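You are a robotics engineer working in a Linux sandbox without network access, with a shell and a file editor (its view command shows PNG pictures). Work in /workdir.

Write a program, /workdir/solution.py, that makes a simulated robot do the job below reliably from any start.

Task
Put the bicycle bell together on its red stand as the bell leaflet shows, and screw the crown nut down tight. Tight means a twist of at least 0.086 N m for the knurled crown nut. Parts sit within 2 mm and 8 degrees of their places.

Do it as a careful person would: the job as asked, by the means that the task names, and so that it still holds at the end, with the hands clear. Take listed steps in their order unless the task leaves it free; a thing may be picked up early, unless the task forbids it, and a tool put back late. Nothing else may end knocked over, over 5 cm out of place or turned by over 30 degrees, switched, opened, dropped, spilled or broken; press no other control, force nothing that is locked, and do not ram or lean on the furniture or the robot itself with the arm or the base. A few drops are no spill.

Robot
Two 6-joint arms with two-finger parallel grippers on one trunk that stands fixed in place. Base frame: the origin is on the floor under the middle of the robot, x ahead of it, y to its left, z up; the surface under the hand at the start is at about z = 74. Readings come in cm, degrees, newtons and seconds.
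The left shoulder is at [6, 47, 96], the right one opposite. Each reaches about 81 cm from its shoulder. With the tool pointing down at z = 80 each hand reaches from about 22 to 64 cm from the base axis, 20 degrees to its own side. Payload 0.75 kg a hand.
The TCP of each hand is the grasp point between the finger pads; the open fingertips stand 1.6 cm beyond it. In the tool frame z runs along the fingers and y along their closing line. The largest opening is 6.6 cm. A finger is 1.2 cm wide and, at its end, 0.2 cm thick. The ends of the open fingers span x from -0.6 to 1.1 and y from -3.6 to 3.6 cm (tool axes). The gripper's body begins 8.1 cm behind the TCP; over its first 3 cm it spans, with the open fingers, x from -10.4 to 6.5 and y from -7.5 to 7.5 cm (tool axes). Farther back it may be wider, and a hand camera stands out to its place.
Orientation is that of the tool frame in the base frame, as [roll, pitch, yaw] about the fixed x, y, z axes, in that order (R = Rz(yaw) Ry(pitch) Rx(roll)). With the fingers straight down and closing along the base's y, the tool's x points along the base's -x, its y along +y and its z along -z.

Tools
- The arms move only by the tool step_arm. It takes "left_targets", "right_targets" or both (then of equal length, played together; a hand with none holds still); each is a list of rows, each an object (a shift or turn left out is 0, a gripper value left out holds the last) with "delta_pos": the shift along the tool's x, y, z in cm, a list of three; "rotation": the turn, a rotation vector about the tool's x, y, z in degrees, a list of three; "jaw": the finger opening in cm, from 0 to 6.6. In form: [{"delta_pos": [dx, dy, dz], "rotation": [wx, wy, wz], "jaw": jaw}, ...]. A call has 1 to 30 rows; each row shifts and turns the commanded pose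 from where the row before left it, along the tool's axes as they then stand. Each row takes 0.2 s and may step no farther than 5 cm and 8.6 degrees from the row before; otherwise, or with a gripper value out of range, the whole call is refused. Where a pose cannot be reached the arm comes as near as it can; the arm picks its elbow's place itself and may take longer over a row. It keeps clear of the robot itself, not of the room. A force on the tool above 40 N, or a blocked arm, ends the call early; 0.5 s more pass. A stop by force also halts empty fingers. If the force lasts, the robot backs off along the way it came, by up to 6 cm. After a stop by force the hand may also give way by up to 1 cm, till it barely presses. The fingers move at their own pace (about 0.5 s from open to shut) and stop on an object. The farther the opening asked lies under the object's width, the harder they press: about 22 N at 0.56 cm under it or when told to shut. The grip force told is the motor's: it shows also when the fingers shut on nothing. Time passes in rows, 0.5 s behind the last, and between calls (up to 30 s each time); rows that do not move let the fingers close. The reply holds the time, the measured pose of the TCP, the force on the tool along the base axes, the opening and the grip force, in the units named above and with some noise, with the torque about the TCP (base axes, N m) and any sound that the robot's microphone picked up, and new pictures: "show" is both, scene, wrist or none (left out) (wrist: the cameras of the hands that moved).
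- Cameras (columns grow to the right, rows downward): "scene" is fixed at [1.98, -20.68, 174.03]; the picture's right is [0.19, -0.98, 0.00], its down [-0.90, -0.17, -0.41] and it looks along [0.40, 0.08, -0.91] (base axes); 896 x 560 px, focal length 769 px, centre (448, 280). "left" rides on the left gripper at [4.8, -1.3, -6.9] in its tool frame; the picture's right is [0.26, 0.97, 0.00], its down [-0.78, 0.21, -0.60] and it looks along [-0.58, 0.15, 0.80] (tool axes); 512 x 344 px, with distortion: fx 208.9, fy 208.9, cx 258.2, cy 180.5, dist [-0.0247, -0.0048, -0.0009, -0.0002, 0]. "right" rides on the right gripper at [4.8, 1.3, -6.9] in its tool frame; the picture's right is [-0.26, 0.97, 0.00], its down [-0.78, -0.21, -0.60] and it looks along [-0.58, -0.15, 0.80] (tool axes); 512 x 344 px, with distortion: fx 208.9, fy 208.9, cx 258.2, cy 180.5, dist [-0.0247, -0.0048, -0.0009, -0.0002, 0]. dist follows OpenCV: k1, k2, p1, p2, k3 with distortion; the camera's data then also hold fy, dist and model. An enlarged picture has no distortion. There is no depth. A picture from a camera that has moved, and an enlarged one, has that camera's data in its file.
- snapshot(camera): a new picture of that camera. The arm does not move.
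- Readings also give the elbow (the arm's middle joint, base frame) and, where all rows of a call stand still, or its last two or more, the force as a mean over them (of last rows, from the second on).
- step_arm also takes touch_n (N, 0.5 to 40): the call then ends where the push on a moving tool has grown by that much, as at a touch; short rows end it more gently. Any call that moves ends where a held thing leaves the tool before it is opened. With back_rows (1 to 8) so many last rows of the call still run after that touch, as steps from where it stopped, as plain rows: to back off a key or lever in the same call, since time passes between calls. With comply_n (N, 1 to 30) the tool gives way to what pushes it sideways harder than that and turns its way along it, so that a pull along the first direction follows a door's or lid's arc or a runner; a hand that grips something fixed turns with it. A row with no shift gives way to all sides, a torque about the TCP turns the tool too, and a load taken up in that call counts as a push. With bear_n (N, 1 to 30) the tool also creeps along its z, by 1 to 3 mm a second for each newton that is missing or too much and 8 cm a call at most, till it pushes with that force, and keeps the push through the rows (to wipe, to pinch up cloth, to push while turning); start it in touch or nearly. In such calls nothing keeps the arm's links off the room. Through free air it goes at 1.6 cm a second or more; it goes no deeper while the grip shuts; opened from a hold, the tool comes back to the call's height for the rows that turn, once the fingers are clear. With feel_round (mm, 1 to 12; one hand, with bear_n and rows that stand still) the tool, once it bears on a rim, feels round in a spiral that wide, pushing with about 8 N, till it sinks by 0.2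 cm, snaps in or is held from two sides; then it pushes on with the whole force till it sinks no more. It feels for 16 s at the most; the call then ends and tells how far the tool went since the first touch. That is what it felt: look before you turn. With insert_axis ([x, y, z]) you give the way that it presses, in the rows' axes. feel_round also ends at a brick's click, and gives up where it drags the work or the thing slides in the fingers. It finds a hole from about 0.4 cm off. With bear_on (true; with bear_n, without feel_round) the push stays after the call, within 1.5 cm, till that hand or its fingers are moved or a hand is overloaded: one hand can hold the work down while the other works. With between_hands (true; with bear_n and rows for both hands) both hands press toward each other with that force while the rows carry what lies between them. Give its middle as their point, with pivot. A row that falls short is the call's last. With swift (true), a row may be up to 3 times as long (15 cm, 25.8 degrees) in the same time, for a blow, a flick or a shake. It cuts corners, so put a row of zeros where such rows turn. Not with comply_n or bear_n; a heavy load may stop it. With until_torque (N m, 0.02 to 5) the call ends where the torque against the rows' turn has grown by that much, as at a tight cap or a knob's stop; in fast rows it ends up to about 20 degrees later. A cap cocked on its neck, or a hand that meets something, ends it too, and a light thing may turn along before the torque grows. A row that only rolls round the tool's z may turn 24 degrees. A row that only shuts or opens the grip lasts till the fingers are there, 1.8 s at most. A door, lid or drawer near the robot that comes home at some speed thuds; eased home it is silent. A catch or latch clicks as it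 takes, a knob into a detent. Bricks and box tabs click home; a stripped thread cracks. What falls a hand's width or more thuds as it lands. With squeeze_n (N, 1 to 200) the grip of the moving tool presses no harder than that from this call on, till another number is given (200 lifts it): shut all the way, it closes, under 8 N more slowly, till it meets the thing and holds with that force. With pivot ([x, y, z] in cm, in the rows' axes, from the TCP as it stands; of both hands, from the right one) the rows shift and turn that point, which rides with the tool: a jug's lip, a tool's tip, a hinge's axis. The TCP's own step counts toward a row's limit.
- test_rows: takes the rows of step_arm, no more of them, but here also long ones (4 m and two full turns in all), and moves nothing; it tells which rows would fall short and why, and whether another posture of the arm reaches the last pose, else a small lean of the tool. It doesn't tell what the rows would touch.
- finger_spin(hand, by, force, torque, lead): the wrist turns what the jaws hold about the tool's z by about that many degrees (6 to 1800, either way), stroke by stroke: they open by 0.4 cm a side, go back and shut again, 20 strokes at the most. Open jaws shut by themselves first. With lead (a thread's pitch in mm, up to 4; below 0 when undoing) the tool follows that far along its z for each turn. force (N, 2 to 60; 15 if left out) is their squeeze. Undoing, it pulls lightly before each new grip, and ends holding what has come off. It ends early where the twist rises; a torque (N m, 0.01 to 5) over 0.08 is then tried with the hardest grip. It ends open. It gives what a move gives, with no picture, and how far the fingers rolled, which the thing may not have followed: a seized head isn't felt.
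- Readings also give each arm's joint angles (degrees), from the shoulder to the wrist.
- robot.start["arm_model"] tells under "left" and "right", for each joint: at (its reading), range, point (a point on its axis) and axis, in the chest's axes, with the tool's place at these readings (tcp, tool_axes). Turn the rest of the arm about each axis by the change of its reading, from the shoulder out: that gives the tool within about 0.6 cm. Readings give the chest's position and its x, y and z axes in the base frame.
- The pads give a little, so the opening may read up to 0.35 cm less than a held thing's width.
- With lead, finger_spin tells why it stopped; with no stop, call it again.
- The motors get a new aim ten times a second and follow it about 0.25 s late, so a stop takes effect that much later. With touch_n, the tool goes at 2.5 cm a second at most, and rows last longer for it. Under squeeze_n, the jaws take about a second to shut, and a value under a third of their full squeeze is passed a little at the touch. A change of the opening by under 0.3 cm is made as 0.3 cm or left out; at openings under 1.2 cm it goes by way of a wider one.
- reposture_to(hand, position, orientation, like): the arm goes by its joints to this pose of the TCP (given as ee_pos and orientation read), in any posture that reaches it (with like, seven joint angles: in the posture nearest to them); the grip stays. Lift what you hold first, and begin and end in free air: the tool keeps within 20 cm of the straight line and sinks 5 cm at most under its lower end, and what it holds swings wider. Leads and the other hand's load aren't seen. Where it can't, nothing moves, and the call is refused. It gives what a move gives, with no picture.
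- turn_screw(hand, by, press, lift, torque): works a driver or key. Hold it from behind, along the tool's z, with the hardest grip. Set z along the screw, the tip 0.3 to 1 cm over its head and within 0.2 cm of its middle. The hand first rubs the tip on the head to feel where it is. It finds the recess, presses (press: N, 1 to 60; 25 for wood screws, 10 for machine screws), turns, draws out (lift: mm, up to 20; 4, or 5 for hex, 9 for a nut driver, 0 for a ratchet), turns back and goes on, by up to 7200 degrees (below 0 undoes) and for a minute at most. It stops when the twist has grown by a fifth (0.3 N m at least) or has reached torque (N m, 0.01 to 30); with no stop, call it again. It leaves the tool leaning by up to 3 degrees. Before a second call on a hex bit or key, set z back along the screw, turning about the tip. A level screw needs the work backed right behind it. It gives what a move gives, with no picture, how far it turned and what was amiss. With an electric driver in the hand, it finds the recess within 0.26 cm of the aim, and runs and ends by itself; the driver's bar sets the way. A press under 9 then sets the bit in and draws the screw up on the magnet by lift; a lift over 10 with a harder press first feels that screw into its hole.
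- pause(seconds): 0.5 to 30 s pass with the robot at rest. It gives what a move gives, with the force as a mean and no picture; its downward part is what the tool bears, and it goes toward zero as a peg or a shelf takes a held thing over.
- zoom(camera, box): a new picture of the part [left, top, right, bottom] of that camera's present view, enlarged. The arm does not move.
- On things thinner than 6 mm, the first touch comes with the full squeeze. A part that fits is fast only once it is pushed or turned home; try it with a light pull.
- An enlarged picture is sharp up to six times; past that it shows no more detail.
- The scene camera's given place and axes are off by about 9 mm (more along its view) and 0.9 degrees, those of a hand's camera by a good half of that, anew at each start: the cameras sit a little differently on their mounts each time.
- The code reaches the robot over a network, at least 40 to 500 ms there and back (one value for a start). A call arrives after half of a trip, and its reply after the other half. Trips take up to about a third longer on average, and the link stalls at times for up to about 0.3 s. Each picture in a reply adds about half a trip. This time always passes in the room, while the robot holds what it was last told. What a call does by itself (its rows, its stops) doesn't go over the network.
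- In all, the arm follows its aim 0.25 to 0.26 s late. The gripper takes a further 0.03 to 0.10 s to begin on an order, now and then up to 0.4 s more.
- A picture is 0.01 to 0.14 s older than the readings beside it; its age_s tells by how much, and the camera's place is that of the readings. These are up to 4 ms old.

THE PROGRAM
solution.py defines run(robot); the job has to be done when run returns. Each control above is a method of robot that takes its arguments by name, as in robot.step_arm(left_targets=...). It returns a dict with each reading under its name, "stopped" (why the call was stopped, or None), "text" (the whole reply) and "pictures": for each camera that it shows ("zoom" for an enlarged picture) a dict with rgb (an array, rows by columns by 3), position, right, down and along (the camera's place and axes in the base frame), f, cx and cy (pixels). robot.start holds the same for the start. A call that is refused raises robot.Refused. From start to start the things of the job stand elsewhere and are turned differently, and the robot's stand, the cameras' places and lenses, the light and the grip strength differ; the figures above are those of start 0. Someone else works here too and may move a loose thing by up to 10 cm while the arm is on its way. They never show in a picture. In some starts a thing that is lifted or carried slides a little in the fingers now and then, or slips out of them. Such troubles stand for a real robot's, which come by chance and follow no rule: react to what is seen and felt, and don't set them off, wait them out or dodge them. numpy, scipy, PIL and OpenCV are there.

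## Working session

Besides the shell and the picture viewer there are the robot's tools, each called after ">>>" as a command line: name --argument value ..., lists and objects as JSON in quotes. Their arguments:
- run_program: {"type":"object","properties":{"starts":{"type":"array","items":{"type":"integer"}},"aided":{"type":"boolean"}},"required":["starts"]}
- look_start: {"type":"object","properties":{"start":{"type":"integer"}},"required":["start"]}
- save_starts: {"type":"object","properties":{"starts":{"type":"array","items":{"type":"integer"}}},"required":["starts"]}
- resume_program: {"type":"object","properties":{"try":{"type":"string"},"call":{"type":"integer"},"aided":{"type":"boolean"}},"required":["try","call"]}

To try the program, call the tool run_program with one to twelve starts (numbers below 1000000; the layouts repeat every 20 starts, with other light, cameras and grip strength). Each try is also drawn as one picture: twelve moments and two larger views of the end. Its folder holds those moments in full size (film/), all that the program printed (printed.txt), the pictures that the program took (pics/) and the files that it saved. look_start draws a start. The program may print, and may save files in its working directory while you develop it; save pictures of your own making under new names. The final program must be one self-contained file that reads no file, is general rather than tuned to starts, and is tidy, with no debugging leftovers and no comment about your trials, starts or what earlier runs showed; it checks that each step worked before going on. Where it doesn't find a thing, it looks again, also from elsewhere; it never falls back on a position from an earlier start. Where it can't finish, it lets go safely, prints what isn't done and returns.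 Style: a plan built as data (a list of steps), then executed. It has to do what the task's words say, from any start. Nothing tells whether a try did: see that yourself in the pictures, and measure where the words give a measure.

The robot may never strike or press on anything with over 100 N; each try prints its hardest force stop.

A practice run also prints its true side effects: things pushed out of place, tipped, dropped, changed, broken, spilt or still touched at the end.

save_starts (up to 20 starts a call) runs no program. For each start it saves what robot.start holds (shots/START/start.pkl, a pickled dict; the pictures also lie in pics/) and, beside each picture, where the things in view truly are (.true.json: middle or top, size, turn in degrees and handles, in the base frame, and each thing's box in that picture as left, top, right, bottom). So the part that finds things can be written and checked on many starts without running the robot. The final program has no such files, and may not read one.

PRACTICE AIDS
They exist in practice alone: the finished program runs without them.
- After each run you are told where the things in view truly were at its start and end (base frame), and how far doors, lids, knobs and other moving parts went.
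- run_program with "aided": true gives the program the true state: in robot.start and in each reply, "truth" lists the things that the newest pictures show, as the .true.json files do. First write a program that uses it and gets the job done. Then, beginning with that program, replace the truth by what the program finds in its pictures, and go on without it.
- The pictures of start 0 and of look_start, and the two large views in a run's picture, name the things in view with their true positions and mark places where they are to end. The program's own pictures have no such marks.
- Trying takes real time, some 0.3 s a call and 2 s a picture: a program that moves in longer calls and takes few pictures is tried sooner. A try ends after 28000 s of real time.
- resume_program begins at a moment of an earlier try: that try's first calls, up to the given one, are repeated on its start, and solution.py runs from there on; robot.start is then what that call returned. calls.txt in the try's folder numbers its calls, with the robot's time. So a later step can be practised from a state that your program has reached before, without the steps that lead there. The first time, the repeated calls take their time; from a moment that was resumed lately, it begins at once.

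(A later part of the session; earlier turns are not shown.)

View /workdir/pics/m0.png

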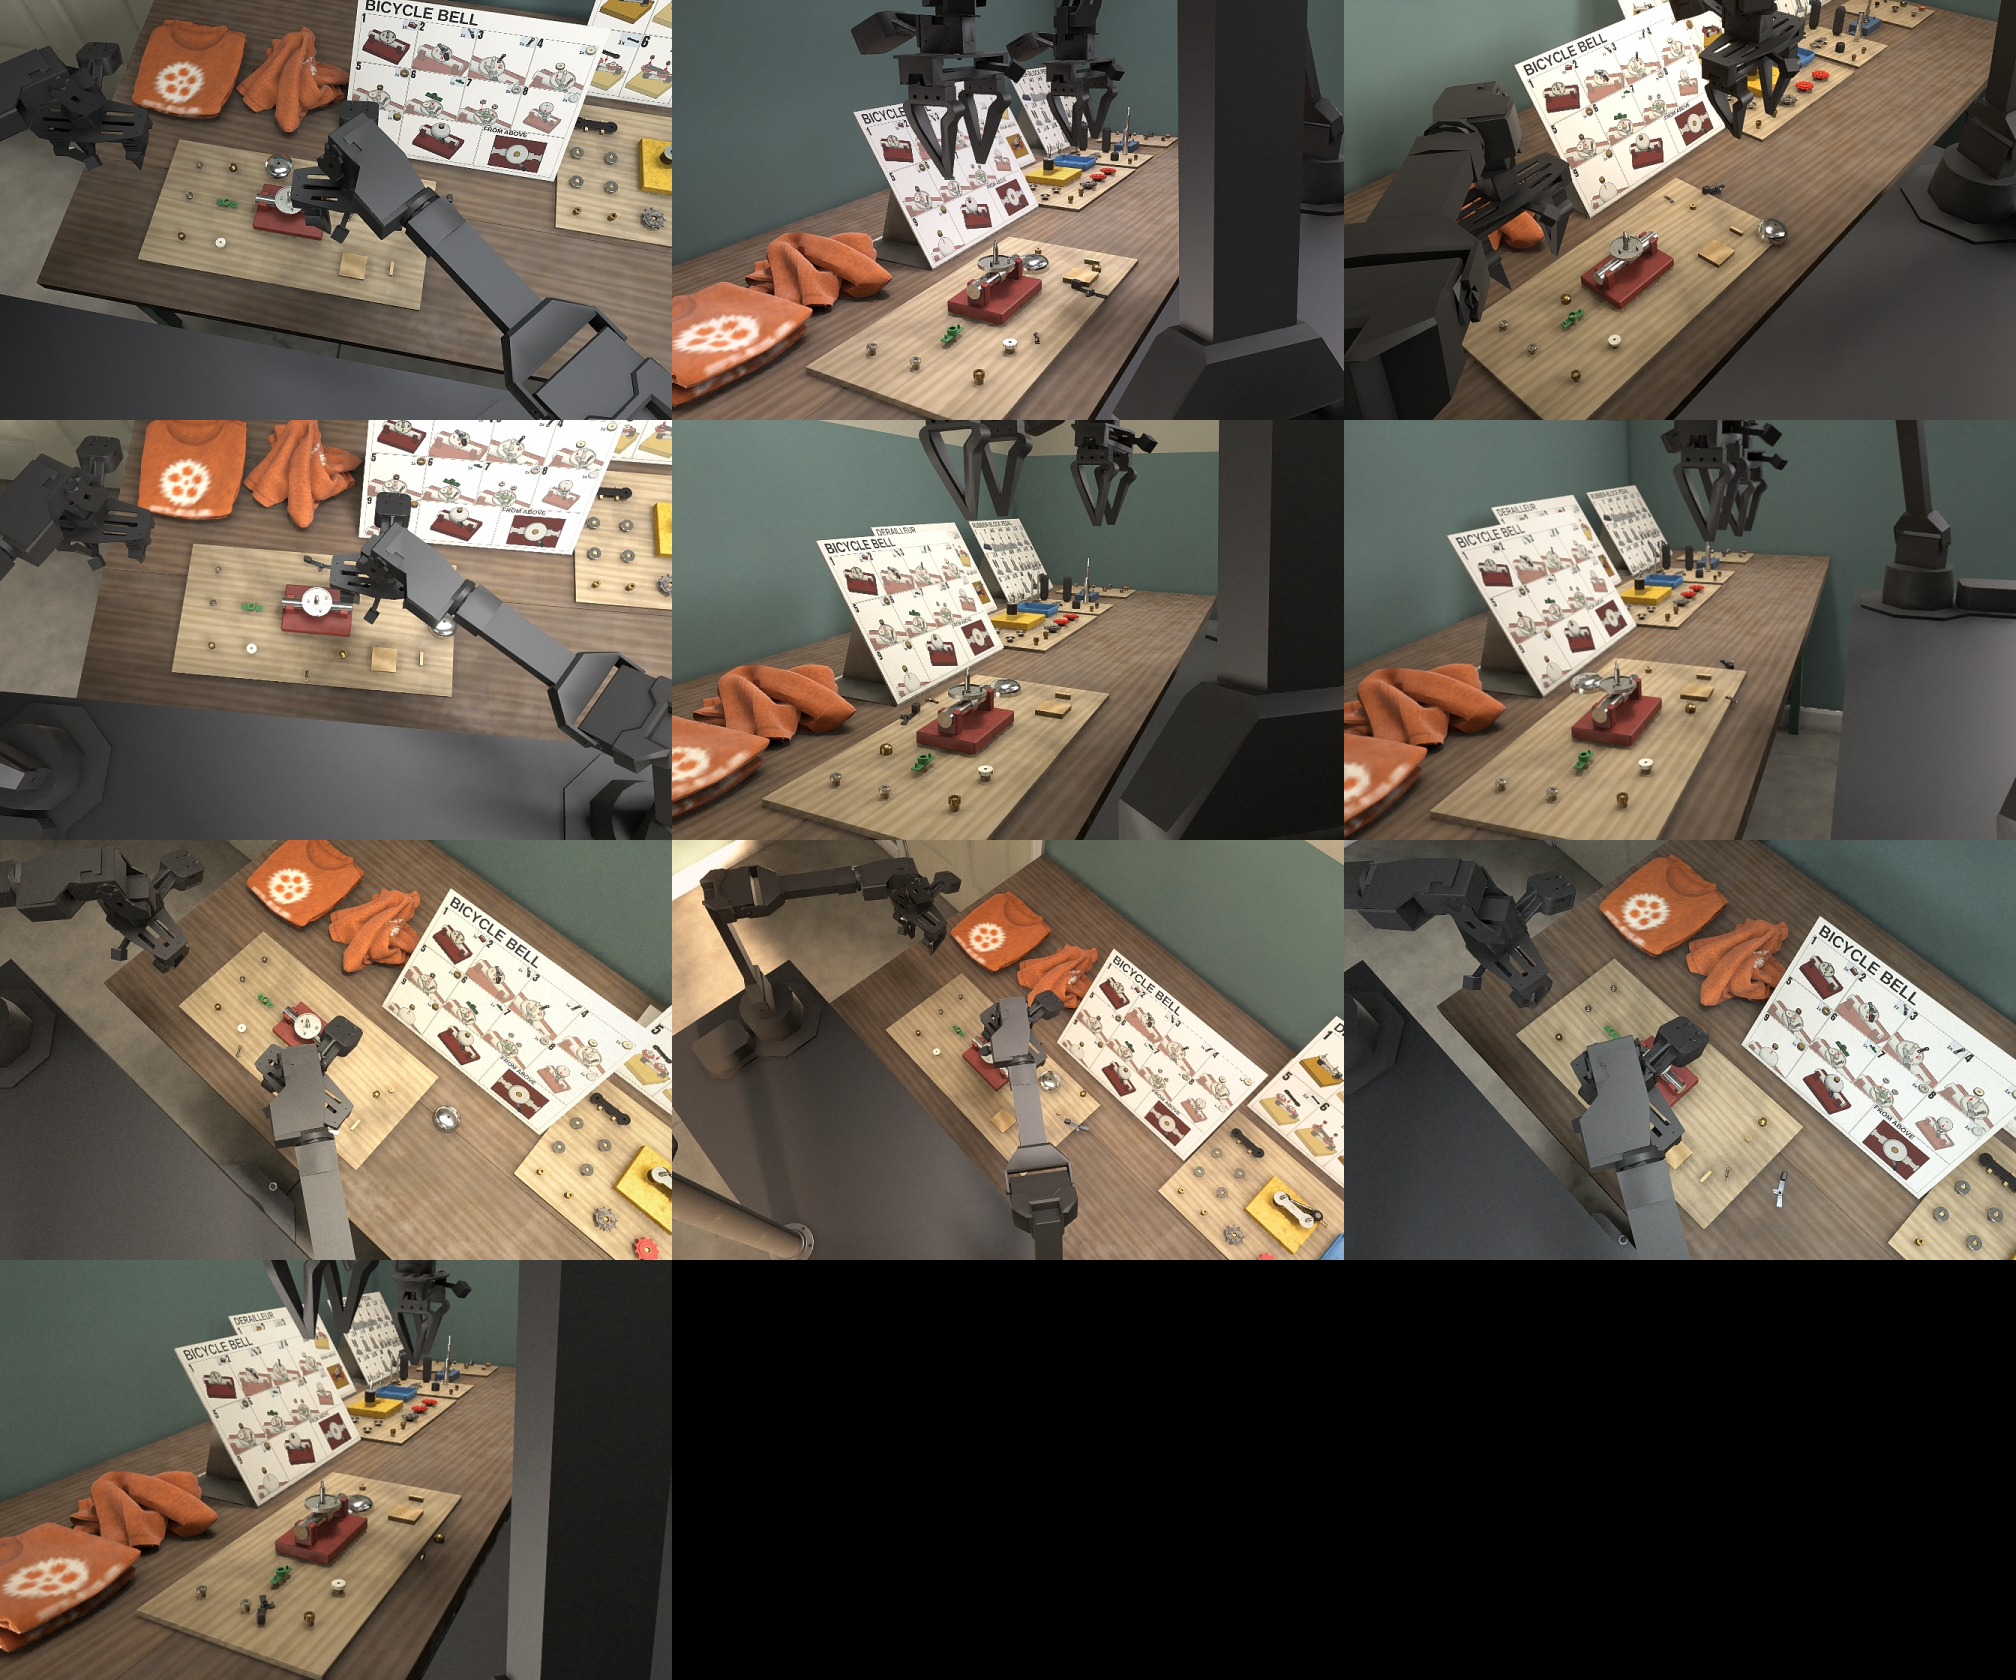

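```bash
cd /workdir; python3 -c "
import pickle, json
for i in range(20):
    T={}
    for c in ('scene','left','right'):
        t=json.load(open(f'shots/{i}/pics/000_{c}.true.json'))
        for th in t['things']:
            T[(th['name'],str(th.get('centre')))]=th
    s=pickle.load(open(f'shots/{i}/start.pkl','rb'))
    print('---',i, json.load(open(f'shots/{i}/pics/000_scene.json'))['position'], s['left_ee_pos'], s['right_ee_pos'], s['chest position'], s['chest axes'][0], s['pictures']['left']['f'], s['pictures']['right']['f'])
    for th in T.values():
        if th['name'] in ('striker ring','brass pinion','green rotor','folded orange t-shirt','bell board', 'white gear','bell leaflet'): continue
        print('   ',*[th[k] for k in th if k!='box'])
"
```

```text
--- 0 [1.98, -20.68, 174.03] [37.07, 19.36, 101.06] [31.3, -16.57, 104.09] [-0.03, -0.0, 96.0] [1.0, 0.0, 0.0] 208.9 208.9
    thumb lever [50.6, -33.3, 74.7] [5.0, 4.6, 1.5] 52.0 0 [74.0, 75.5]
    return spring [45.7, -14.9, 75.2] [2.7, 0.7, 0.6] -16.0 0 [74.9, 75.4]
    chrome dome [53.1, 0.6, 76.0] [5.8, 5.8, 2.2] -5.0 0 [74.9, 77.0]
    knurled crown nut [51.4, 9.5, 75.5] [1.6, 1.6, 1.2] -136.0 0 [74.9, 76.1]
    bell stand [44.0, -4.0, 79.7] [13.0, 9.0, 9.7] -90.0 0 [74.9, 84.6]
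--- 1 [5.17, 69.65, 113.65] [36.04, 21.29, 101.83] [34.54, -7.66, 100.02] [-0.01, -0.01, 96.01] [1.0, 0.0, 0.0] 208.9 208.9
    thumb lever [33.0, -8.2, 75.6] [5.0, 4.6, 1.5] 31.0 0 [74.9, 76.4]
    return spring [33.9, 8.1, 75.2] [2.7, 0.7, 0.6] -58.0 0 [74.9, 75.4]
    chrome dome [44.9, -13.0, 76.0] [5.8, 5.8, 2.2] 166.0 0 [74.9, 77.0]
    knurled crown nut [34.7, -16.4, 75.5] [1.6, 1.6, 1.2] -27.0 0 [74.9, 76.1]
    bell stand [44.0, 1.0, 79.7] [13.0, 9.0, 9.7] -90.0 0 [74.9, 84.6]
--- 2 [-6.88, 42.03, 143.77] [38.31, 16.69, 97.55] [26.87, -10.94, 108.59] [-0.01, -0.02, 96.0] [1.0, 0.0, 0.0] 208.9 208.9
    thumb lever [47.8, -31.8, 75.3] [5.0, 4.6, 1.5] 126.0 11 [73.9, 76.7]
    return spring [52.2, -23.5, 75.2] [2.7, 0.7, 0.6] -10.0 0 [74.9, 75.4]
    chrome dome [31.5, -28.1, 75.9] [5.8, 5.8, 2.2] -7.0 15 [73.8, 78.0]
    knurled crown nut [47.6, 6.4, 75.5] [1.6, 1.6, 1.2] 13.0 0 [74.9, 76.1]
    bell stand [44.0, -4.0, 79.7] [13.0, 9.0, 9.7] -90.0 0 [74.9, 84.6]
    orange t-shirt [73.7, 1.5, 76.6] [[60.3, 0.8, 76.9], [77.2, -9.9, 74.3], [88.6, 2.8, 74.8], [70.3, 13.9, 74.6]] 82.0 [[71.4, 7.0, 74.6], [76.1, 4.5, 74.2], [70.3, 0.6, 74.1], [88.3, 1.7, 74.7]] 0.2 [77.5, -2.4, 74.2]
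--- 3 [5.98, -1.66, 179.99] [37.4, 34.53, 101.61] [34.99, -5.03, 97.46] [0.0, 0.01, 96.0] [1.0, 0.0, 0.0] 208.9 208.9
    thumb lever [48.8, 6.9, 75.6] [5.0, 4.6, 1.5] 120.0 0 [74.9, 76.4]
    return spring [26.8, 6.9, 75.2] [2.7, 0.7, 0.6] -1.0 0 [74.9, 75.4]
    chrome dome [38.6, -17.7, 76.0] [5.8, 5.8, 2.2] -110.0 0 [74.9, 77.0]
    knurled crown nut [31.1, 0.7, 75.5] [1.6, 1.6, 1.2] 13.0 0 [74.9, 76.1]
    bell stand [39.0, 6.0, 79.7] [13.0, 9.0, 9.7] -90.0 0 [74.9, 84.6]
    orange t-shirt [68.7, 11.5, 76.6] [[55.3, 10.8, 76.9], [72.2, 0.1, 74.3], [83.6, 12.8, 74.8], [65.3, 23.9, 74.6]] 82.0 [[66.4, 17.0, 74.6], [71.1, 14.5, 74.2], [65.3, 10.6, 74.1], [83.3, 11.7, 74.7]] 0.2 [72.5, 7.6, 74.2]
--- 4 [8.18, 66.57, 107.79] [31.29, 16.7, 107.09] [27.4, -9.5, 105.84] [-0.02, 0.0, 96.01] [1.0, 0.0004, 0.0] 208.9 208.9
    thumb lever [54.6, -5.7, 75.6] [5.0, 4.6, 1.5] -36.0 0 [74.9, 76.4]
    return spring [55.4, -13.0, 75.2] [2.7, 0.7, 0.6] 174.0 0 [74.9, 75.4]
    chrome dome [46.7, -22.7, 76.0] [5.8, 5.8, 2.2] 78.0 0 [74.9, 77.0]
    knurled crown nut [50.5, 6.4, 75.5] [1.6, 1.6, 1.2] 95.0 0 [74.9, 76.1]
    bell stand [44.0, -4.0, 79.7] [13.0, 9.0, 9.7] -90.0 0 [74.9, 84.6]
--- 5 [18.34, 72.53, 112.7] [32.22, 14.72, 106.48] [33.85, -10.28, 103.3] [-0.01, 0.01, 96.01] [1.0, 0.0, 0.0] 208.9 208.9
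    thumb lever [39.5, -28.3, 74.7] [5.0, 4.6, 1.5] 163.0 0 [74.0, 75.5]
    return spring [35.1, -11.7, 75.2] [2.7, 0.7, 0.6] 140.0 0 [74.9, 75.4]
    chrome dome [59.5, -10.1, 76.0] [5.8, 5.8, 2.2] 110.0 0 [74.9, 77.0]
    knurled crown nut [40.1, -5.8, 75.5] [1.6, 1.6, 1.2] -83.0 0 [74.9, 76.1]
    bell stand [49.0, 1.0, 79.7] [13.0, 9.0, 9.7] -90.0 0 [74.9, 84.6]
--- 6 [21.97, -25.27, 177.93] [34.69, 23.47, 106.81] [34.45, -8.01, 97.46] [-0.0, 0.0, 96.0] [1.0, 0.0, 0.0] 208.9 208.9
    thumb lever [36.1, -10.0, 75.6] [5.0, 4.6, 1.5] 171.0 0 [74.9, 76.4]
    return spring [36.6, 14.6, 75.2] [2.7, 0.7, 0.6] -149.0 0 [74.9, 75.4]
    chrome dome [55.3, -26.7, 75.1] [5.8, 5.8, 2.2] 36.0 0 [74.0, 76.1]
    knurled crown nut [49.2, -12.9, 75.5] [1.6, 1.6, 1.2] 58.0 0 [74.9, 76.1]
    bell stand [49.0, 6.0, 79.7] [13.0, 9.0, 9.7] -90.0 0 [74.9, 84.6]
--- 7 [-0.16, -41.45, 206.2] [40.4, 30.31, 100.51] [34.93, -5.78, 101.59] [-0.01, -0.0, 96.01] [1.0, 0.0004, 0.0] 208.9 208.9
    thumb lever [42.9, -19.5, 75.6] [5.0, 4.6, 1.5] 160.0 0 [74.9, 76.4]
    return spring [51.6, 1.9, 74.9] [2.7, 0.7, 0.6] -164.0 29 [74.0, 75.8]
    chrome dome [46.0, -7.4, 76.0] [5.8, 5.8, 2.2] 126.0 0 [74.9, 77.0]
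    knurled crown nut [49.8, -15.1, 75.5] [1.6, 1.6, 1.2] -171.0 0 [74.9, 76.1]
    bell stand [39.0, 6.0, 79.7] [13.0, 9.0, 9.7] -90.0 0 [74.9, 84.6]
    orange t-shirt [68.7, 11.6, 76.6] [[55.3, 10.8, 76.9], [72.2, 0.1, 74.3], [83.6, 12.9, 74.8], [65.3, 24.0, 74.6]] 82.0 [[66.4, 17.1, 74.6], [71.1, 14.5, 74.2], [65.3, 10.6, 74.1], [83.3, 11.7, 74.7]] 0.2 [72.5, 7.6, 74.2]
--- 8 [16.71, -27.65, 174.86] [30.48, 18.15, 108.93] [28.09, -7.23, 106.04] [0.02, -0.01, 95.98] [1.0, 0.0, 0.0] 208.9 208.9
    thumb lever [44.8, -24.6, 74.7] [5.0, 4.6, 1.5] 74.0 0 [74.0, 75.5]
    return spring [39.6, -16.2, 75.2] [2.7, 0.7, 0.6] 34.0 0 [74.9, 75.4]
    chrome dome [54.6, 6.7, 76.0] [5.8, 5.8, 2.2] 164.0 0 [74.9, 77.0]
    knurled crown nut [51.2, -14.2, 75.5] [1.6, 1.6, 1.2] 30.0 0 [74.9, 76.1]
    bell stand [44.0, 6.0, 79.7] [13.0, 9.0, 9.7] -90.0 0 [74.9, 84.6]
--- 9 [6.3, 64.92, 116.03] [30.89, 17.42, 110.34] [32.95, -12.8, 103.38] [0.01, -0.0, 96.0] [1.0, 0.0, 0.0] 208.9 208.9
    thumb lever [41.9, 15.3, 75.6] [5.0, 4.6, 1.5] 164.0 0 [74.9, 76.4]
    return spring [29.2, -6.6, 74.3] [2.7, 0.7, 0.6] 100.0 106 [73.9, 74.8]
    chrome dome [44.3, -16.4, 76.0] [5.8, 5.8, 2.2] -107.0 0 [74.9, 77.0]
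    knurled crown nut [28.8, -13.2, 74.6] [1.6, 1.6, 1.2] 167.0 0 [74.0, 75.2]
    bell stand [44.0, -4.0, 79.7] [13.0, 9.0, 9.7] -90.0 0 [74.9, 84.6]
--- 10 [15.45, -17.39, 177.9] [31.74, 15.86, 107.55] [37.81, -17.91, 100.24] [-0.01, -0.01, 96.01] [1.0, 0.0, 0.0] 208.9 208.9
    thumb lever [41.2, -15.7, 75.6] [5.0, 4.6, 1.5] -110.0 0 [74.9, 76.4]
    return spring [31.0, -6.1, 75.2] [2.7, 0.7, 0.6] 13.0 0 [74.9, 75.4]
    chrome dome [31.7, -34.1, 75.1] [5.8, 5.8, 2.2] -58.0 0 [74.0, 76.1]
    knurled crown nut [35.9, -19.0, 76.4] [1.6, 1.6, 1.2] -169.0 0 [75.8, 77.0]
    bell stand [44.0, -4.0, 79.7] [13.0, 9.0, 9.7] -90.0 0 [74.9, 84.6]
--- 11 [6.24, -23.13, 175.11] [31.81, 15.59, 103.33] [33.94, -9.99, 100.09] [0.0, 0.01, 95.98] [1.0, 0.0, 0.0] 208.9 208.9
    thumb lever [52.1, 10.3, 75.6] [5.0, 4.6, 1.5] -127.0 0 [74.9, 76.4]
    return spring [44.3, -29.9, 75.2] [2.7, 0.7, 0.6] 75.0 0 [74.9, 75.4]
    chrome dome [51.2, -16.2, 76.0] [5.8, 5.8, 2.2] 28.0 0 [74.9, 77.0]
    knurled crown nut [31.8, -2.5, 75.5] [1.6, 1.6, 1.2] 26.0 0 [74.9, 76.1]
    bell stand [44.0, -4.0, 79.7] [13.0, 9.0, 9.7] -90.0 0 [74.9, 84.6]
--- 12 [11.35, 78.27, 110.05] [36.84, 19.89, 100.54] [39.45, -13.69, 97.49] [-0.0, 0.01, 96.01] [1.0, 0.0004, 0.0] 208.9 208.9
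    thumb lever [33.2, -21.3, 75.2] [5.0, 4.6, 1.5] -121.0 23 [73.2, 77.2]
    return spring [32.7, -10.2, 75.2] [2.7, 0.7, 0.6] 137.0 0 [74.9, 75.4]
    chrome dome [52.2, 20.0, 76.0] [5.8, 5.8, 2.2] -71.0 0 [74.9, 77.0]
    knurled crown nut [42.1, -11.1, 75.5] [1.6, 1.6, 1.2] 121.0 0 [74.9, 76.1]
    bell stand [44.0, 6.0, 79.7] [13.0, 9.0, 9.7] -90.0 0 [74.9, 84.6]
    cage nut [54.0, -46.5, 76.1] [1.4, 1.2, 0.9] -90.0 0 [75.7, 76.6]
    dust shield [60.5, -46.5, 75.9] [2.4, 2.3, 0.3] -90.0 0 [75.7, 76.0]
    orange t-shirt [73.7, 11.6, 76.6] [[60.3, 10.9, 76.9], [77.2, 0.1, 74.3], [88.6, 12.9, 74.8], [70.3, 24.0, 74.6]] 82.0 [[71.4, 17.1, 74.6], [76.1, 14.5, 74.2], [70.3, 10.6, 74.1], [88.3, 11.7, 74.7]] 0.2 [77.5, 7.6, 74.2]
--- 13 [2.02, 67.91, 119.79] [31.13, 16.85, 105.2] [33.76, -10.49, 102.41] [0.01, 0.0, 96.01] [1.0, 0.0004, 0.0] 208.9 208.9
    thumb lever [33.0, -22.4, 75.6] [5.0, 4.6, 1.5] -177.0 0 [74.9, 76.4]
    return spring [28.9, -0.2, 75.2] [2.7, 0.7, 0.6] -128.0 0 [74.9, 75.4]
    chrome dome [45.6, -19.0, 76.0] [5.8, 5.8, 2.2] -109.0 0 [74.9, 77.0]
    knurled crown nut [48.8, -5.0, 75.5] [1.6, 1.6, 1.2] 161.0 0 [74.9, 76.1]
    bell stand [39.0, 1.0, 79.7] [13.0, 9.0, 9.7] -90.0 0 [74.9, 84.6]
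--- 14 [8.85, -30.77, 176.28] [27.89, 8.13, 105.47] [31.7, -15.79, 105.77] [0.01, 0.01, 96.01] [1.0, 0.0004, 0.0] 208.9 208.9
    thumb lever [29.9, -3.8, 75.6] [5.0, 4.6, 1.5] 77.0 0 [74.9, 76.4]
    return spring [35.7, -37.2, 74.3] [2.7, 0.7, 0.6] -96.0 0 [74.0, 74.5]
    chrome dome [45.0, -34.3, 76.0] [5.8, 5.8, 2.2] -135.0 0 [74.9, 77.0]
    knurled crown nut [52.7, -12.0, 74.8] [1.6, 1.6, 1.2] -85.0 90 [73.8, 75.8]
    bell stand [39.0, -9.0, 79.7] [13.0, 9.0, 9.7] -90.0 0 [74.9, 84.6]
--- 15 [8.7, -78.85, 145.46] [30.62, 17.89, 109.83] [26.6, -11.58, 107.79] [-0.01, -0.02, 96.01] [1.0, 0.0, 0.0] 208.9 208.9
    thumb lever [49.3, 13.0, 75.6] [5.0, 4.6, 1.5] -156.0 0 [74.9, 76.4]
    return spring [32.1, -20.3, 75.2] [2.7, 0.7, 0.6] -13.0 0 [74.9, 75.4]
    chrome dome [56.3, 2.8, 75.9] [5.8, 5.8, 2.2] 71.0 18 [73.7, 78.1]
    knurled crown nut [50.6, -17.0, 75.5] [1.6, 1.6, 1.2] -35.0 0 [74.9, 76.1]
    bell stand [44.0, -4.0, 79.7] [13.0, 9.0, 9.7] -90.0 0 [74.9, 84.6]
--- 16 [8.99, 68.02, 114.55] [33.03, 12.84, 101.78] [33.02, -12.75, 101.06] [0.0, -0.0, 96.01] [1.0, 0.0, 0.0] 208.9 208.9
    thumb lever [43.5, -25.6, 75.5] [5.0, 4.6, 1.5] -2.0 19 [74.0, 77.0]
    return spring [52.3, -26.1, 74.3] [2.7, 0.7, 0.6] -144.0 0 [74.0, 74.5]
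    chrome dome [36.1, 6.0, 76.0] [5.8, 5.8, 2.2] -169.0 0 [74.9, 77.0]
    knurled crown nut [36.8, -16.9, 75.5] [1.6, 1.6, 1.2] -153.0 0 [74.9, 76.1]
    bell stand [49.0, 1.0, 79.7] [13.0, 9.0, 9.7] -90.0 0 [74.9, 84.6]
--- 17 [5.18, 74.42, 134.62] [38.2, 36.32, 100.67] [34.87, -6.11, 101.08] [-0.0, 0.01, 96.01] [1.0, 0.0, 0.0] 208.9 208.9
    thumb lever [47.0, -18.4, 74.5] [5.0, 4.6, 1.5] 36.0 90 [71.1, 77.9]
    return spring [37.7, 1.1, 75.2] [2.7, 0.7, 0.6] -159.0 0 [74.9, 75.4]
    chrome dome [33.1, 7.4, 76.0] [5.8, 5.8, 2.2] -59.0 0 [74.9, 77.0]
    knurled crown nut [52.5, 11.4, 75.5] [1.6, 1.6, 1.2] -52.0 0 [74.9, 76.1]
    bell stand [44.0, 11.0, 79.7] [13.0, 9.0, 9.7] -90.0 0 [74.9, 84.6]
--- 18 [12.04, -19.97, 178.76] [32.94, 12.94, 99.81] [36.92, -19.63, 102.41] [-0.0, 0.01, 96.01] [1.0, 0.0, 0.0] 208.9 208.9
    thumb lever [51.2, -30.6, 75.6] [5.0, 4.6, 1.5] -171.0 0 [74.9, 76.4]
    return spring [46.6, -10.7, 75.2] [2.7, 0.7, 0.6] 149.0 0 [74.9, 75.4]
    chrome dome [27.7, -3.8, 76.0] [5.8, 5.8, 2.2] 98.0 0 [74.9, 77.0]
    bell stand [39.0, -9.0, 79.7] [13.0, 9.0, 9.7] -90.0 0 [74.9, 84.6]
    orange t-shirt [68.7, -3.5, 76.6] [[55.3, -4.2, 76.9], [72.2, -14.9, 74.3], [83.6, -2.2, 74.8], [65.3, 8.9, 74.6]] 82.0 [[66.4, 2.0, 74.6], [71.1, -0.5, 74.2], [65.3, -4.4, 74.1], [83.3, -3.3, 74.7]] 0.2 [72.5, -7.4, 74.2]
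--- 19 [12.21, 65.74, 124.78] [31.63, 15.89, 109.97] [33.34, -11.82, 99.73] [-0.01, -0.01, 96.01] [1.0, 0.0, 0.0] 208.9 208.9
    thumb lever [29.5, -4.8, 75.5] [5.0, 4.6, 1.5] 165.0 24 [73.6, 77.4]
    return spring [53.8, -6.6, 75.2] [2.7, 0.7, 0.6] -67.0 0 [74.9, 75.4]
    chrome dome [41.3, -21.7, 76.0] [5.8, 5.8, 2.2] -127.0 0 [74.9, 77.0]
    knurled crown nut [53.9, -16.0, 75.5] [1.6, 1.6, 1.2] 94.0 0 [74.9, 76.1]
    bell stand [44.0, -4.0, 79.7] [13.0, 9.0, 9.7] -90.0 0 [74.9, 84.6]
```

View /workdir/pics/m1.png

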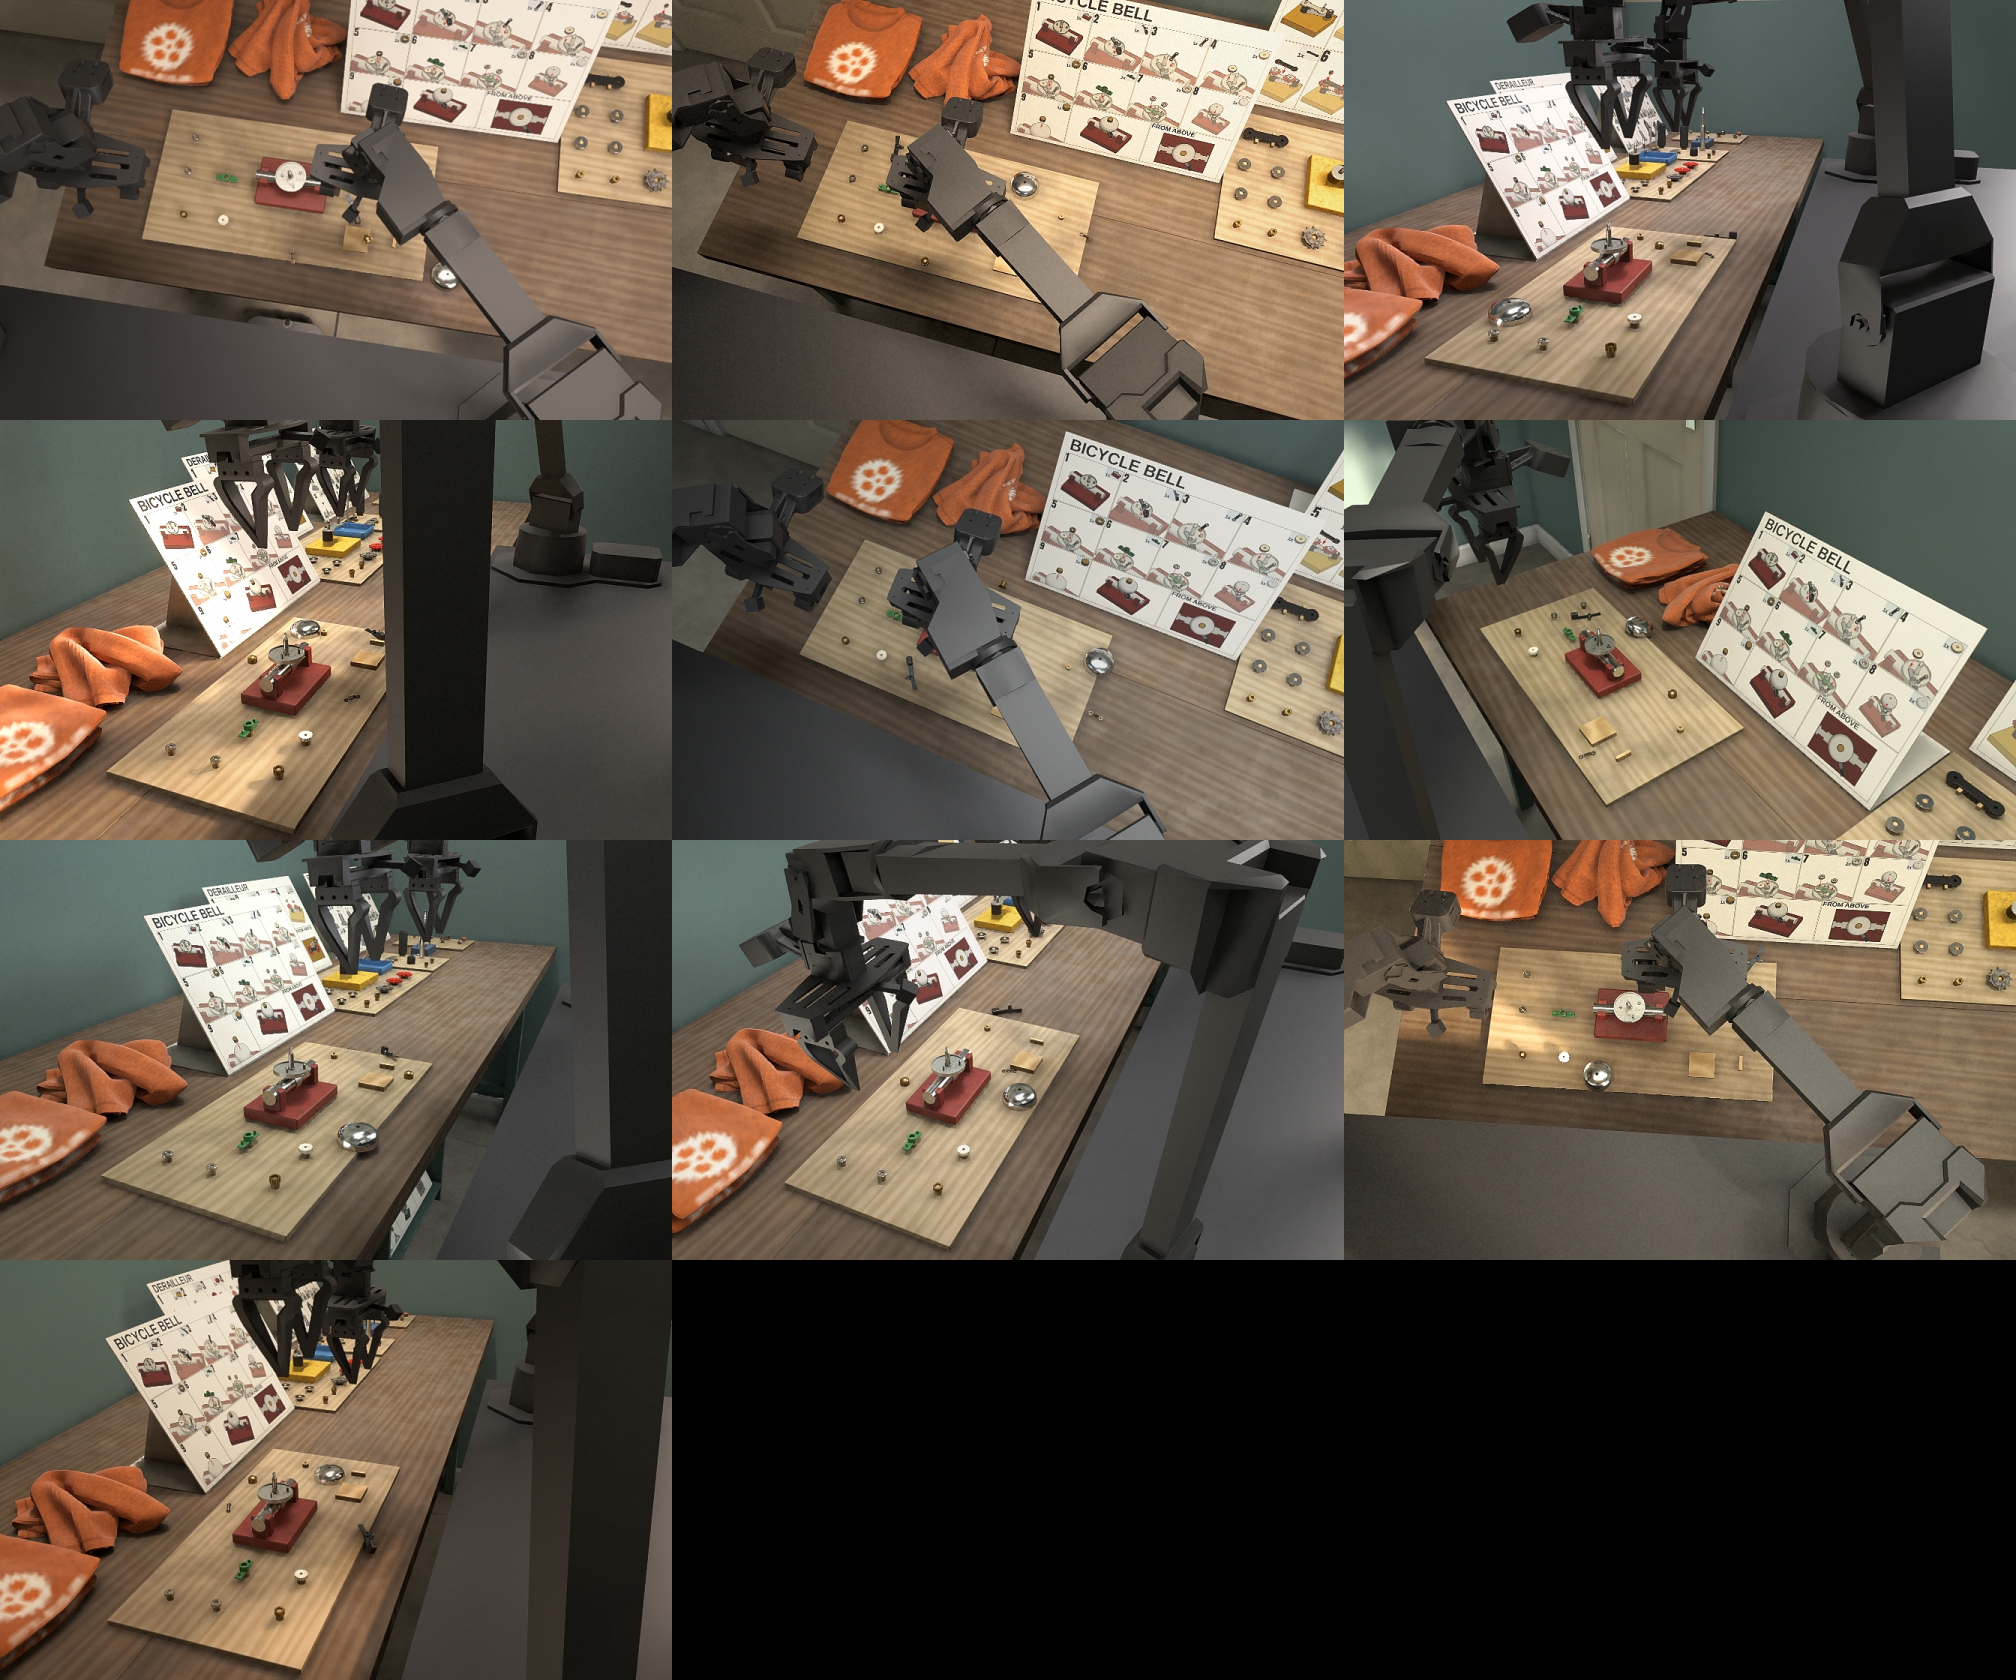

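```bash
cd /workdir; cat > solution.py <<'EOF'
import numpy as np, cv2
def run(robot):
    def z(name, cam, box):
        r = robot.zoom(camera=cam, box=box)
        p = r['pictures']['zoom']
        print(name, p['rgb'].shape, {k:v for k,v in p.items() if k!='rgb'}, r['t'] if 't' in r else None)
        cv2.imwrite(name+'.png', p['rgb'][:,:,::-1])
        return r
    r=z('all','scene',[470,0,870,300])
    print(r['text'])
    k=0
    for (x,y) in [(515,55),(600,75),(685,90),(775,110),(510,120),(595,135),(680,150),(765,175),(500,180),(585,200),(720,215)]:
        z('p%d'%k,'scene',[x-15,y-20,x+105,y+70]);k+=1
EOF
```

```text
(no output)
```

>>> run_program --starts '[14]'

```text
start 14: the program ran to its end; ended at 5 s after 12 calls; force stops 0; side effects: none; picture: runs/002_start14/film.png
truly, at the start (base frame, cm): thumb lever middle [29.9, -3.8, 75.6], turned 77.0 degrees; return spring middle [35.7, -37.2, 74.3], turned -96.0 degrees; white gear middle [30.5, 2.5, 75.9], turned -90.0 degrees; brass pinion middle [30.5, 10.0, 76.0], turned -90.0 degrees; green rotor middle [38.5, 3.5, 76.2], turned -90.0 degrees; striker ring middle [38.8, 11.0, 75.9], turned -90.0 degrees; striker ring middle [45.6, 11.0, 75.9], turned -90.0 degrees; chrome dome middle [45.0, -34.3, 76.0], turned -135.0 degrees; knurled crown nut middle [52.7, -12.0, 74.8], turned -85.0 degrees; bell stand middle [39.0, -9.0, 79.7], turned -90.0 degrees; bell board middle [38.0, -9.0, 75.1], turned -90.0 degrees
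truly, at the end (base frame, cm): thumb lever middle [29.9, -3.8, 75.6], turned 77.0 degrees; return spring middle [35.7, -37.2, 74.3], turned -96.0 degrees; white gear middle [30.5, 2.5, 75.9], turned -90.0 degrees; brass pinion middle [30.5, 10.0, 76.0], turned -90.0 degrees; green rotor middle [38.5, 3.5, 76.2], turned -90.0 degrees; striker ring middle [38.8, 11.0, 75.9], turned -90.0 degrees; striker ring middle [45.6, 11.0, 75.9], turned -90.0 degrees; chrome dome middle [45.0, -34.3, 76.0], turned -135.0 degrees; knurled crown nut middle [52.7, -12.0, 74.8], turned -85.0 degrees; bell stand middle [39.0, -9.0, 79.7], turned -90.0 degrees; bell board middle [38.0, -9.0, 75.1], turned -90.0 degrees
.9228,  0.    ]), 'down': array([-0.8651, -0.3611, -0.3482]), 'along': array([ 0.3213,  0.1342, -0.9374]), 'f': 4786.7, 'cx': -777.8, 'cy': 1400.0, 'age_s': 0.024} None
p2 (560, 896, 3) {'position': array([  8.85, -30.77, 176.28]), 'right': array([ 0.3853, -0.9228,  0.    ]), 'down': array([-0.8651, -0.3611, -0.3482]), 'along': array([ 0.3213,  0.1342, -0.9374]), 'f': 4786.7, 'cx': -1306.7, 'cy': 1306.7, 'age_s': 0.035} None
p3 (560, 896, 3) {'position': array([  8.85, -30.77, 176.28]), 'right': array([ 0.3853, -0.9228,  0.    ]), 'down': array([-0.8651, -0.3611, -0.3482]), 'along': array([ 0.3213,  0.1342, -0.9374]), 'f': 4786.7, 'cx': -1866.7, 'cy': 1182.2, 'age_s': 0.033} None
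p4 (560, 896, 3) {'position': array([  8.85, -30.77, 176.28]), 'right': array([ 0.3853, -0.9228,  0.    ]), 'down': array([-0.8651, -0.3611, -0.3482]), 'along': array([ 0.3213,  0.1342, -0.9374]), 'f': 4786.7, 'cx': -217.8, 'cy': 1120.0, 'age_s': 0.03} None
p5 (560, 896, 3) {'position': array([  8.85, -30.77, 176.28]), 'right': array([ 0.3853, -0.9228,  0.    ]), 'down': array([-0.8651, -0.3611, -0.3482]), 'along': array([ 0.3213,  0.1342, -0.9374]), 'f': 4786.7, 'cx': -746.7, 'cy': 1026.7, 'age_s': 0.041} None
p6 (560, 896, 3) {'position': array([  8.85, -30.77, 176.28]), 'right': array([ 0.3853, -0.9228,  0.    ]), 'down': array([-0.8651, -0.3611, -0.3482]), 'along': array([ 0.3213,  0.1342, -0.9374]), 'f': 4786.7, 'cx': -1275.6, 'cy': 933.3, 'age_s': 0.045} None
p7 (560, 896, 3) {'position': array([  8.85, -30.77, 176.28]), 'right': array([ 0.3853, -0.9228,  0.    ]), 'down': array([-0.8651, -0.3611, -0.3482]), 'along': array([ 0.3213,  0.1342, -0.9374]), 'f': 4786.7, 'cx': -1804.4, 'cy': 777.8, 'age_s': 0.033} None
p8 (560, 896, 3) {'position': array([  8.85, -30.77, 176.28]), 'right': array([ 0.3853, -0.9228,  0.    ]), 'down': array([-0.8651, -0.3611, -0.3482]), 'along': array([ 0.3213,  0.1342, -0.9374]), 'f': 4786.7, 'cx': -155.6, 'cy': 746.7, 'age_s': 0.051} None
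p9 (560, 896, 3) {'position': array([  8.85, -30.77, 176.28]), 'right': array([ 0.3853, -0.9228,  0.    ]), 'down': array([-0.8651, -0.3611, -0.3482]), 'along': array([ 0.3213,  0.1342, -0.9374]), 'f': 4786.7, 'cx': -684.4, 'cy': 622.2, 'age_s': 0.042} None
p10 (560, 896, 3) {'position': array([  8.85, -30.77, 176.28]), 'right': array([ 0.3853, -0.9228,  0.    ]), 'down': array([-0.8651, -0.3611, -0.3482]), 'along': array([ 0.3213,  0.1342, -0.9374]), 'f': 4786.7, 'cx': -1524.4, 'cy': 528.9, 'age_s': 0.039} None
```

```bash
cd /workdir; ls -R runs/002_start14 | head -70; head -c 2500 runs/002_start14/printed.txt; cat runs/002_start14/calls.txt
```

```text
runs/002_start14:
all.png
calls.txt
film
film.png
p0.png
p1.png
p10.png
p2.png
p3.png
p4.png
p5.png
p6.png
p7.png
p8.png
p9.png
pics
printed.txt
solution.py

runs/002_start14/film:
00_0s.png
01_0s.png
02_0s.png
03_0s.png
04_0s.png
05_0s.png
06_5s.png
07_5s.png
08_5s.png
09_5s.png
10_5s.png
11_5s.png

runs/002_start14/pics:
000_left.json
000_left.png
000_right.json
000_right.png
000_scene.json
000_scene.png
001_zoom.json
001_zoom.png
002_zoom.json
002_zoom.png
003_zoom.json
003_zoom.png
004_zoom.json
004_zoom.png
005_zoom.json
005_zoom.png
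006_zoom.json
006_zoom.png
007_zoom.json
007_zoom.png
008_zoom.json
008_zoom.png
009_zoom.json
009_zoom.png
010_zoom.json
010_zoom.png
011_zoom.json
011_zoom.png
012_zoom.json
012_zoom.png
all (560, 896, 3) {'position': array([  8.85, -30.77, 176.28]), 'right': array([ 0.3853, -0.9228,  0.    ]), 'down': array([-0.8651, -0.3611, -0.3482]), 'along': array([ 0.3213,  0.1342, -0.9374]), 'f': 1436.0, 'cx': 59.7, 'cy': 522.7, 'age_s': 0.039} None
1.87 times; it has an f, cx and cy of its own
p0 (560, 896, 3) {'position': array([  8.85, -30.77, 176.28]), 'right': array([ 0.3853, -0.9228,  0.    ]), 'down': array([-0.8651, -0.3611, -0.3482]), 'along': array([ 0.3213,  0.1342, -0.9374]), 'f': 4786.7, 'cx': -248.9, 'cy': 1524.4, 'age_s': 0.047} None
p1 (560, 896, 3) {'position': array([  8.85, -30.77, 176.28]), 'right': array([ 0.3853, -0.9228,  0.    ]), 'down': array([-0.8651, -0.3611, -0.3482]), 'along': array([ 0.3213,  0.1342, -0.9374]), 'f': 4786.7, 'cx': -777.8, 'cy': 1400.0, 'age_s': 0.024} None
p2 (560, 896, 3) {'position': array([  8.85, -30.77, 176.28]), 'right': array([ 0.3853, -0.9228,  0.    ]), 'down': array([-0.8651, -0.3611, -0.3482]), 'along': array([ 0.3213,  0.1342, -0.9374]), 'f': 4786.7, 'cx': -1306.7, 'cy': 1306.7, 'age_s': 0.035} None
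p3 (560, 896, 3) {'position': array([  8.85, -30.77, 176.28]), 'right': array([ 0.3853, -0.9228,  0.    ]), 'down': array([-0.8651, -0.3611, -0.3482]), 'along': array([ 0.3213,  0.1342, -0.9374]), 'f': 4786.7, 'cx': -1866.7, 'cy': 1182.2, 'age_s': 0.033} None
p4 (560, 896, 3) {'position': array([  8.85, -30.77, 176.28]), 'right': array([ 0.3853, -0.9228,  0.    ]), 'down': array([-0.8651, -0.3611, -0.3482]), 'along': array([ 0.3213,  0.1342, -0.9374]), 'f': 4786.7, 'cx': -217.8, 'cy': 1120.0, 'age_s': 0.03} None
p5 (560, 896, 3) {'position': array([  8.85, -30.77, 176.28]), 'right': array([ 0.3853, -0.9228,  0.    ]), 'down': array([-0.8651, -0.3611, -0.3482]), 'along': array([ 0.3213,  0.1342, -0.9374]), 'f': 4786.7, 'cx': -746.7, 'cy': 1026.7, 'age_s': 0.041} None
p6 (560, 896, 3) {'position': array([  8.85, -30.77, 176.28]), 'right': array([ 0.3853, -0.9228,  0.    ]), 'down': array([-0.8651, -0.3611, -0.3482]), 'along': array([ 0.3213,  0.1342, -0.9374]), 'f': 4786.7, 'cx': -1275.6, 'cy': 933.3, 'age_s': 0.045} None
p7 (560, 896, 3) {'position': array([  8.85, -30.77, 176.28]), 'right': array([ 0.3853, -0.9228,  0.    ]), 'down': array([-0.8651, -0.3611, -0.3482]), 'along': array([ 0.3213,  0.1342, -0.9374]), 'f': 4786.7, 'cx': -1804.4, 'cy': 777.8, 'age_s': 0.033} None
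p8 (560, 896, 3) {'position': array([  8.85, -30.77, 176.28]), 'right': array([ 0.3853, -0.9228,  0.    ]), 'down': array([-1 0.2 s zoom
2 0.6 s zoom
3 1.0 s zoom
4 1.4 s zoom
5 1.9 s zoom
6 2.3 s zoom
7 2.7 s zoom
8 3.2 s zoom
9 3.6 s zoom
10 4.0 s zoom
11 4.5 s zoom
12 5.0 s zoom
```

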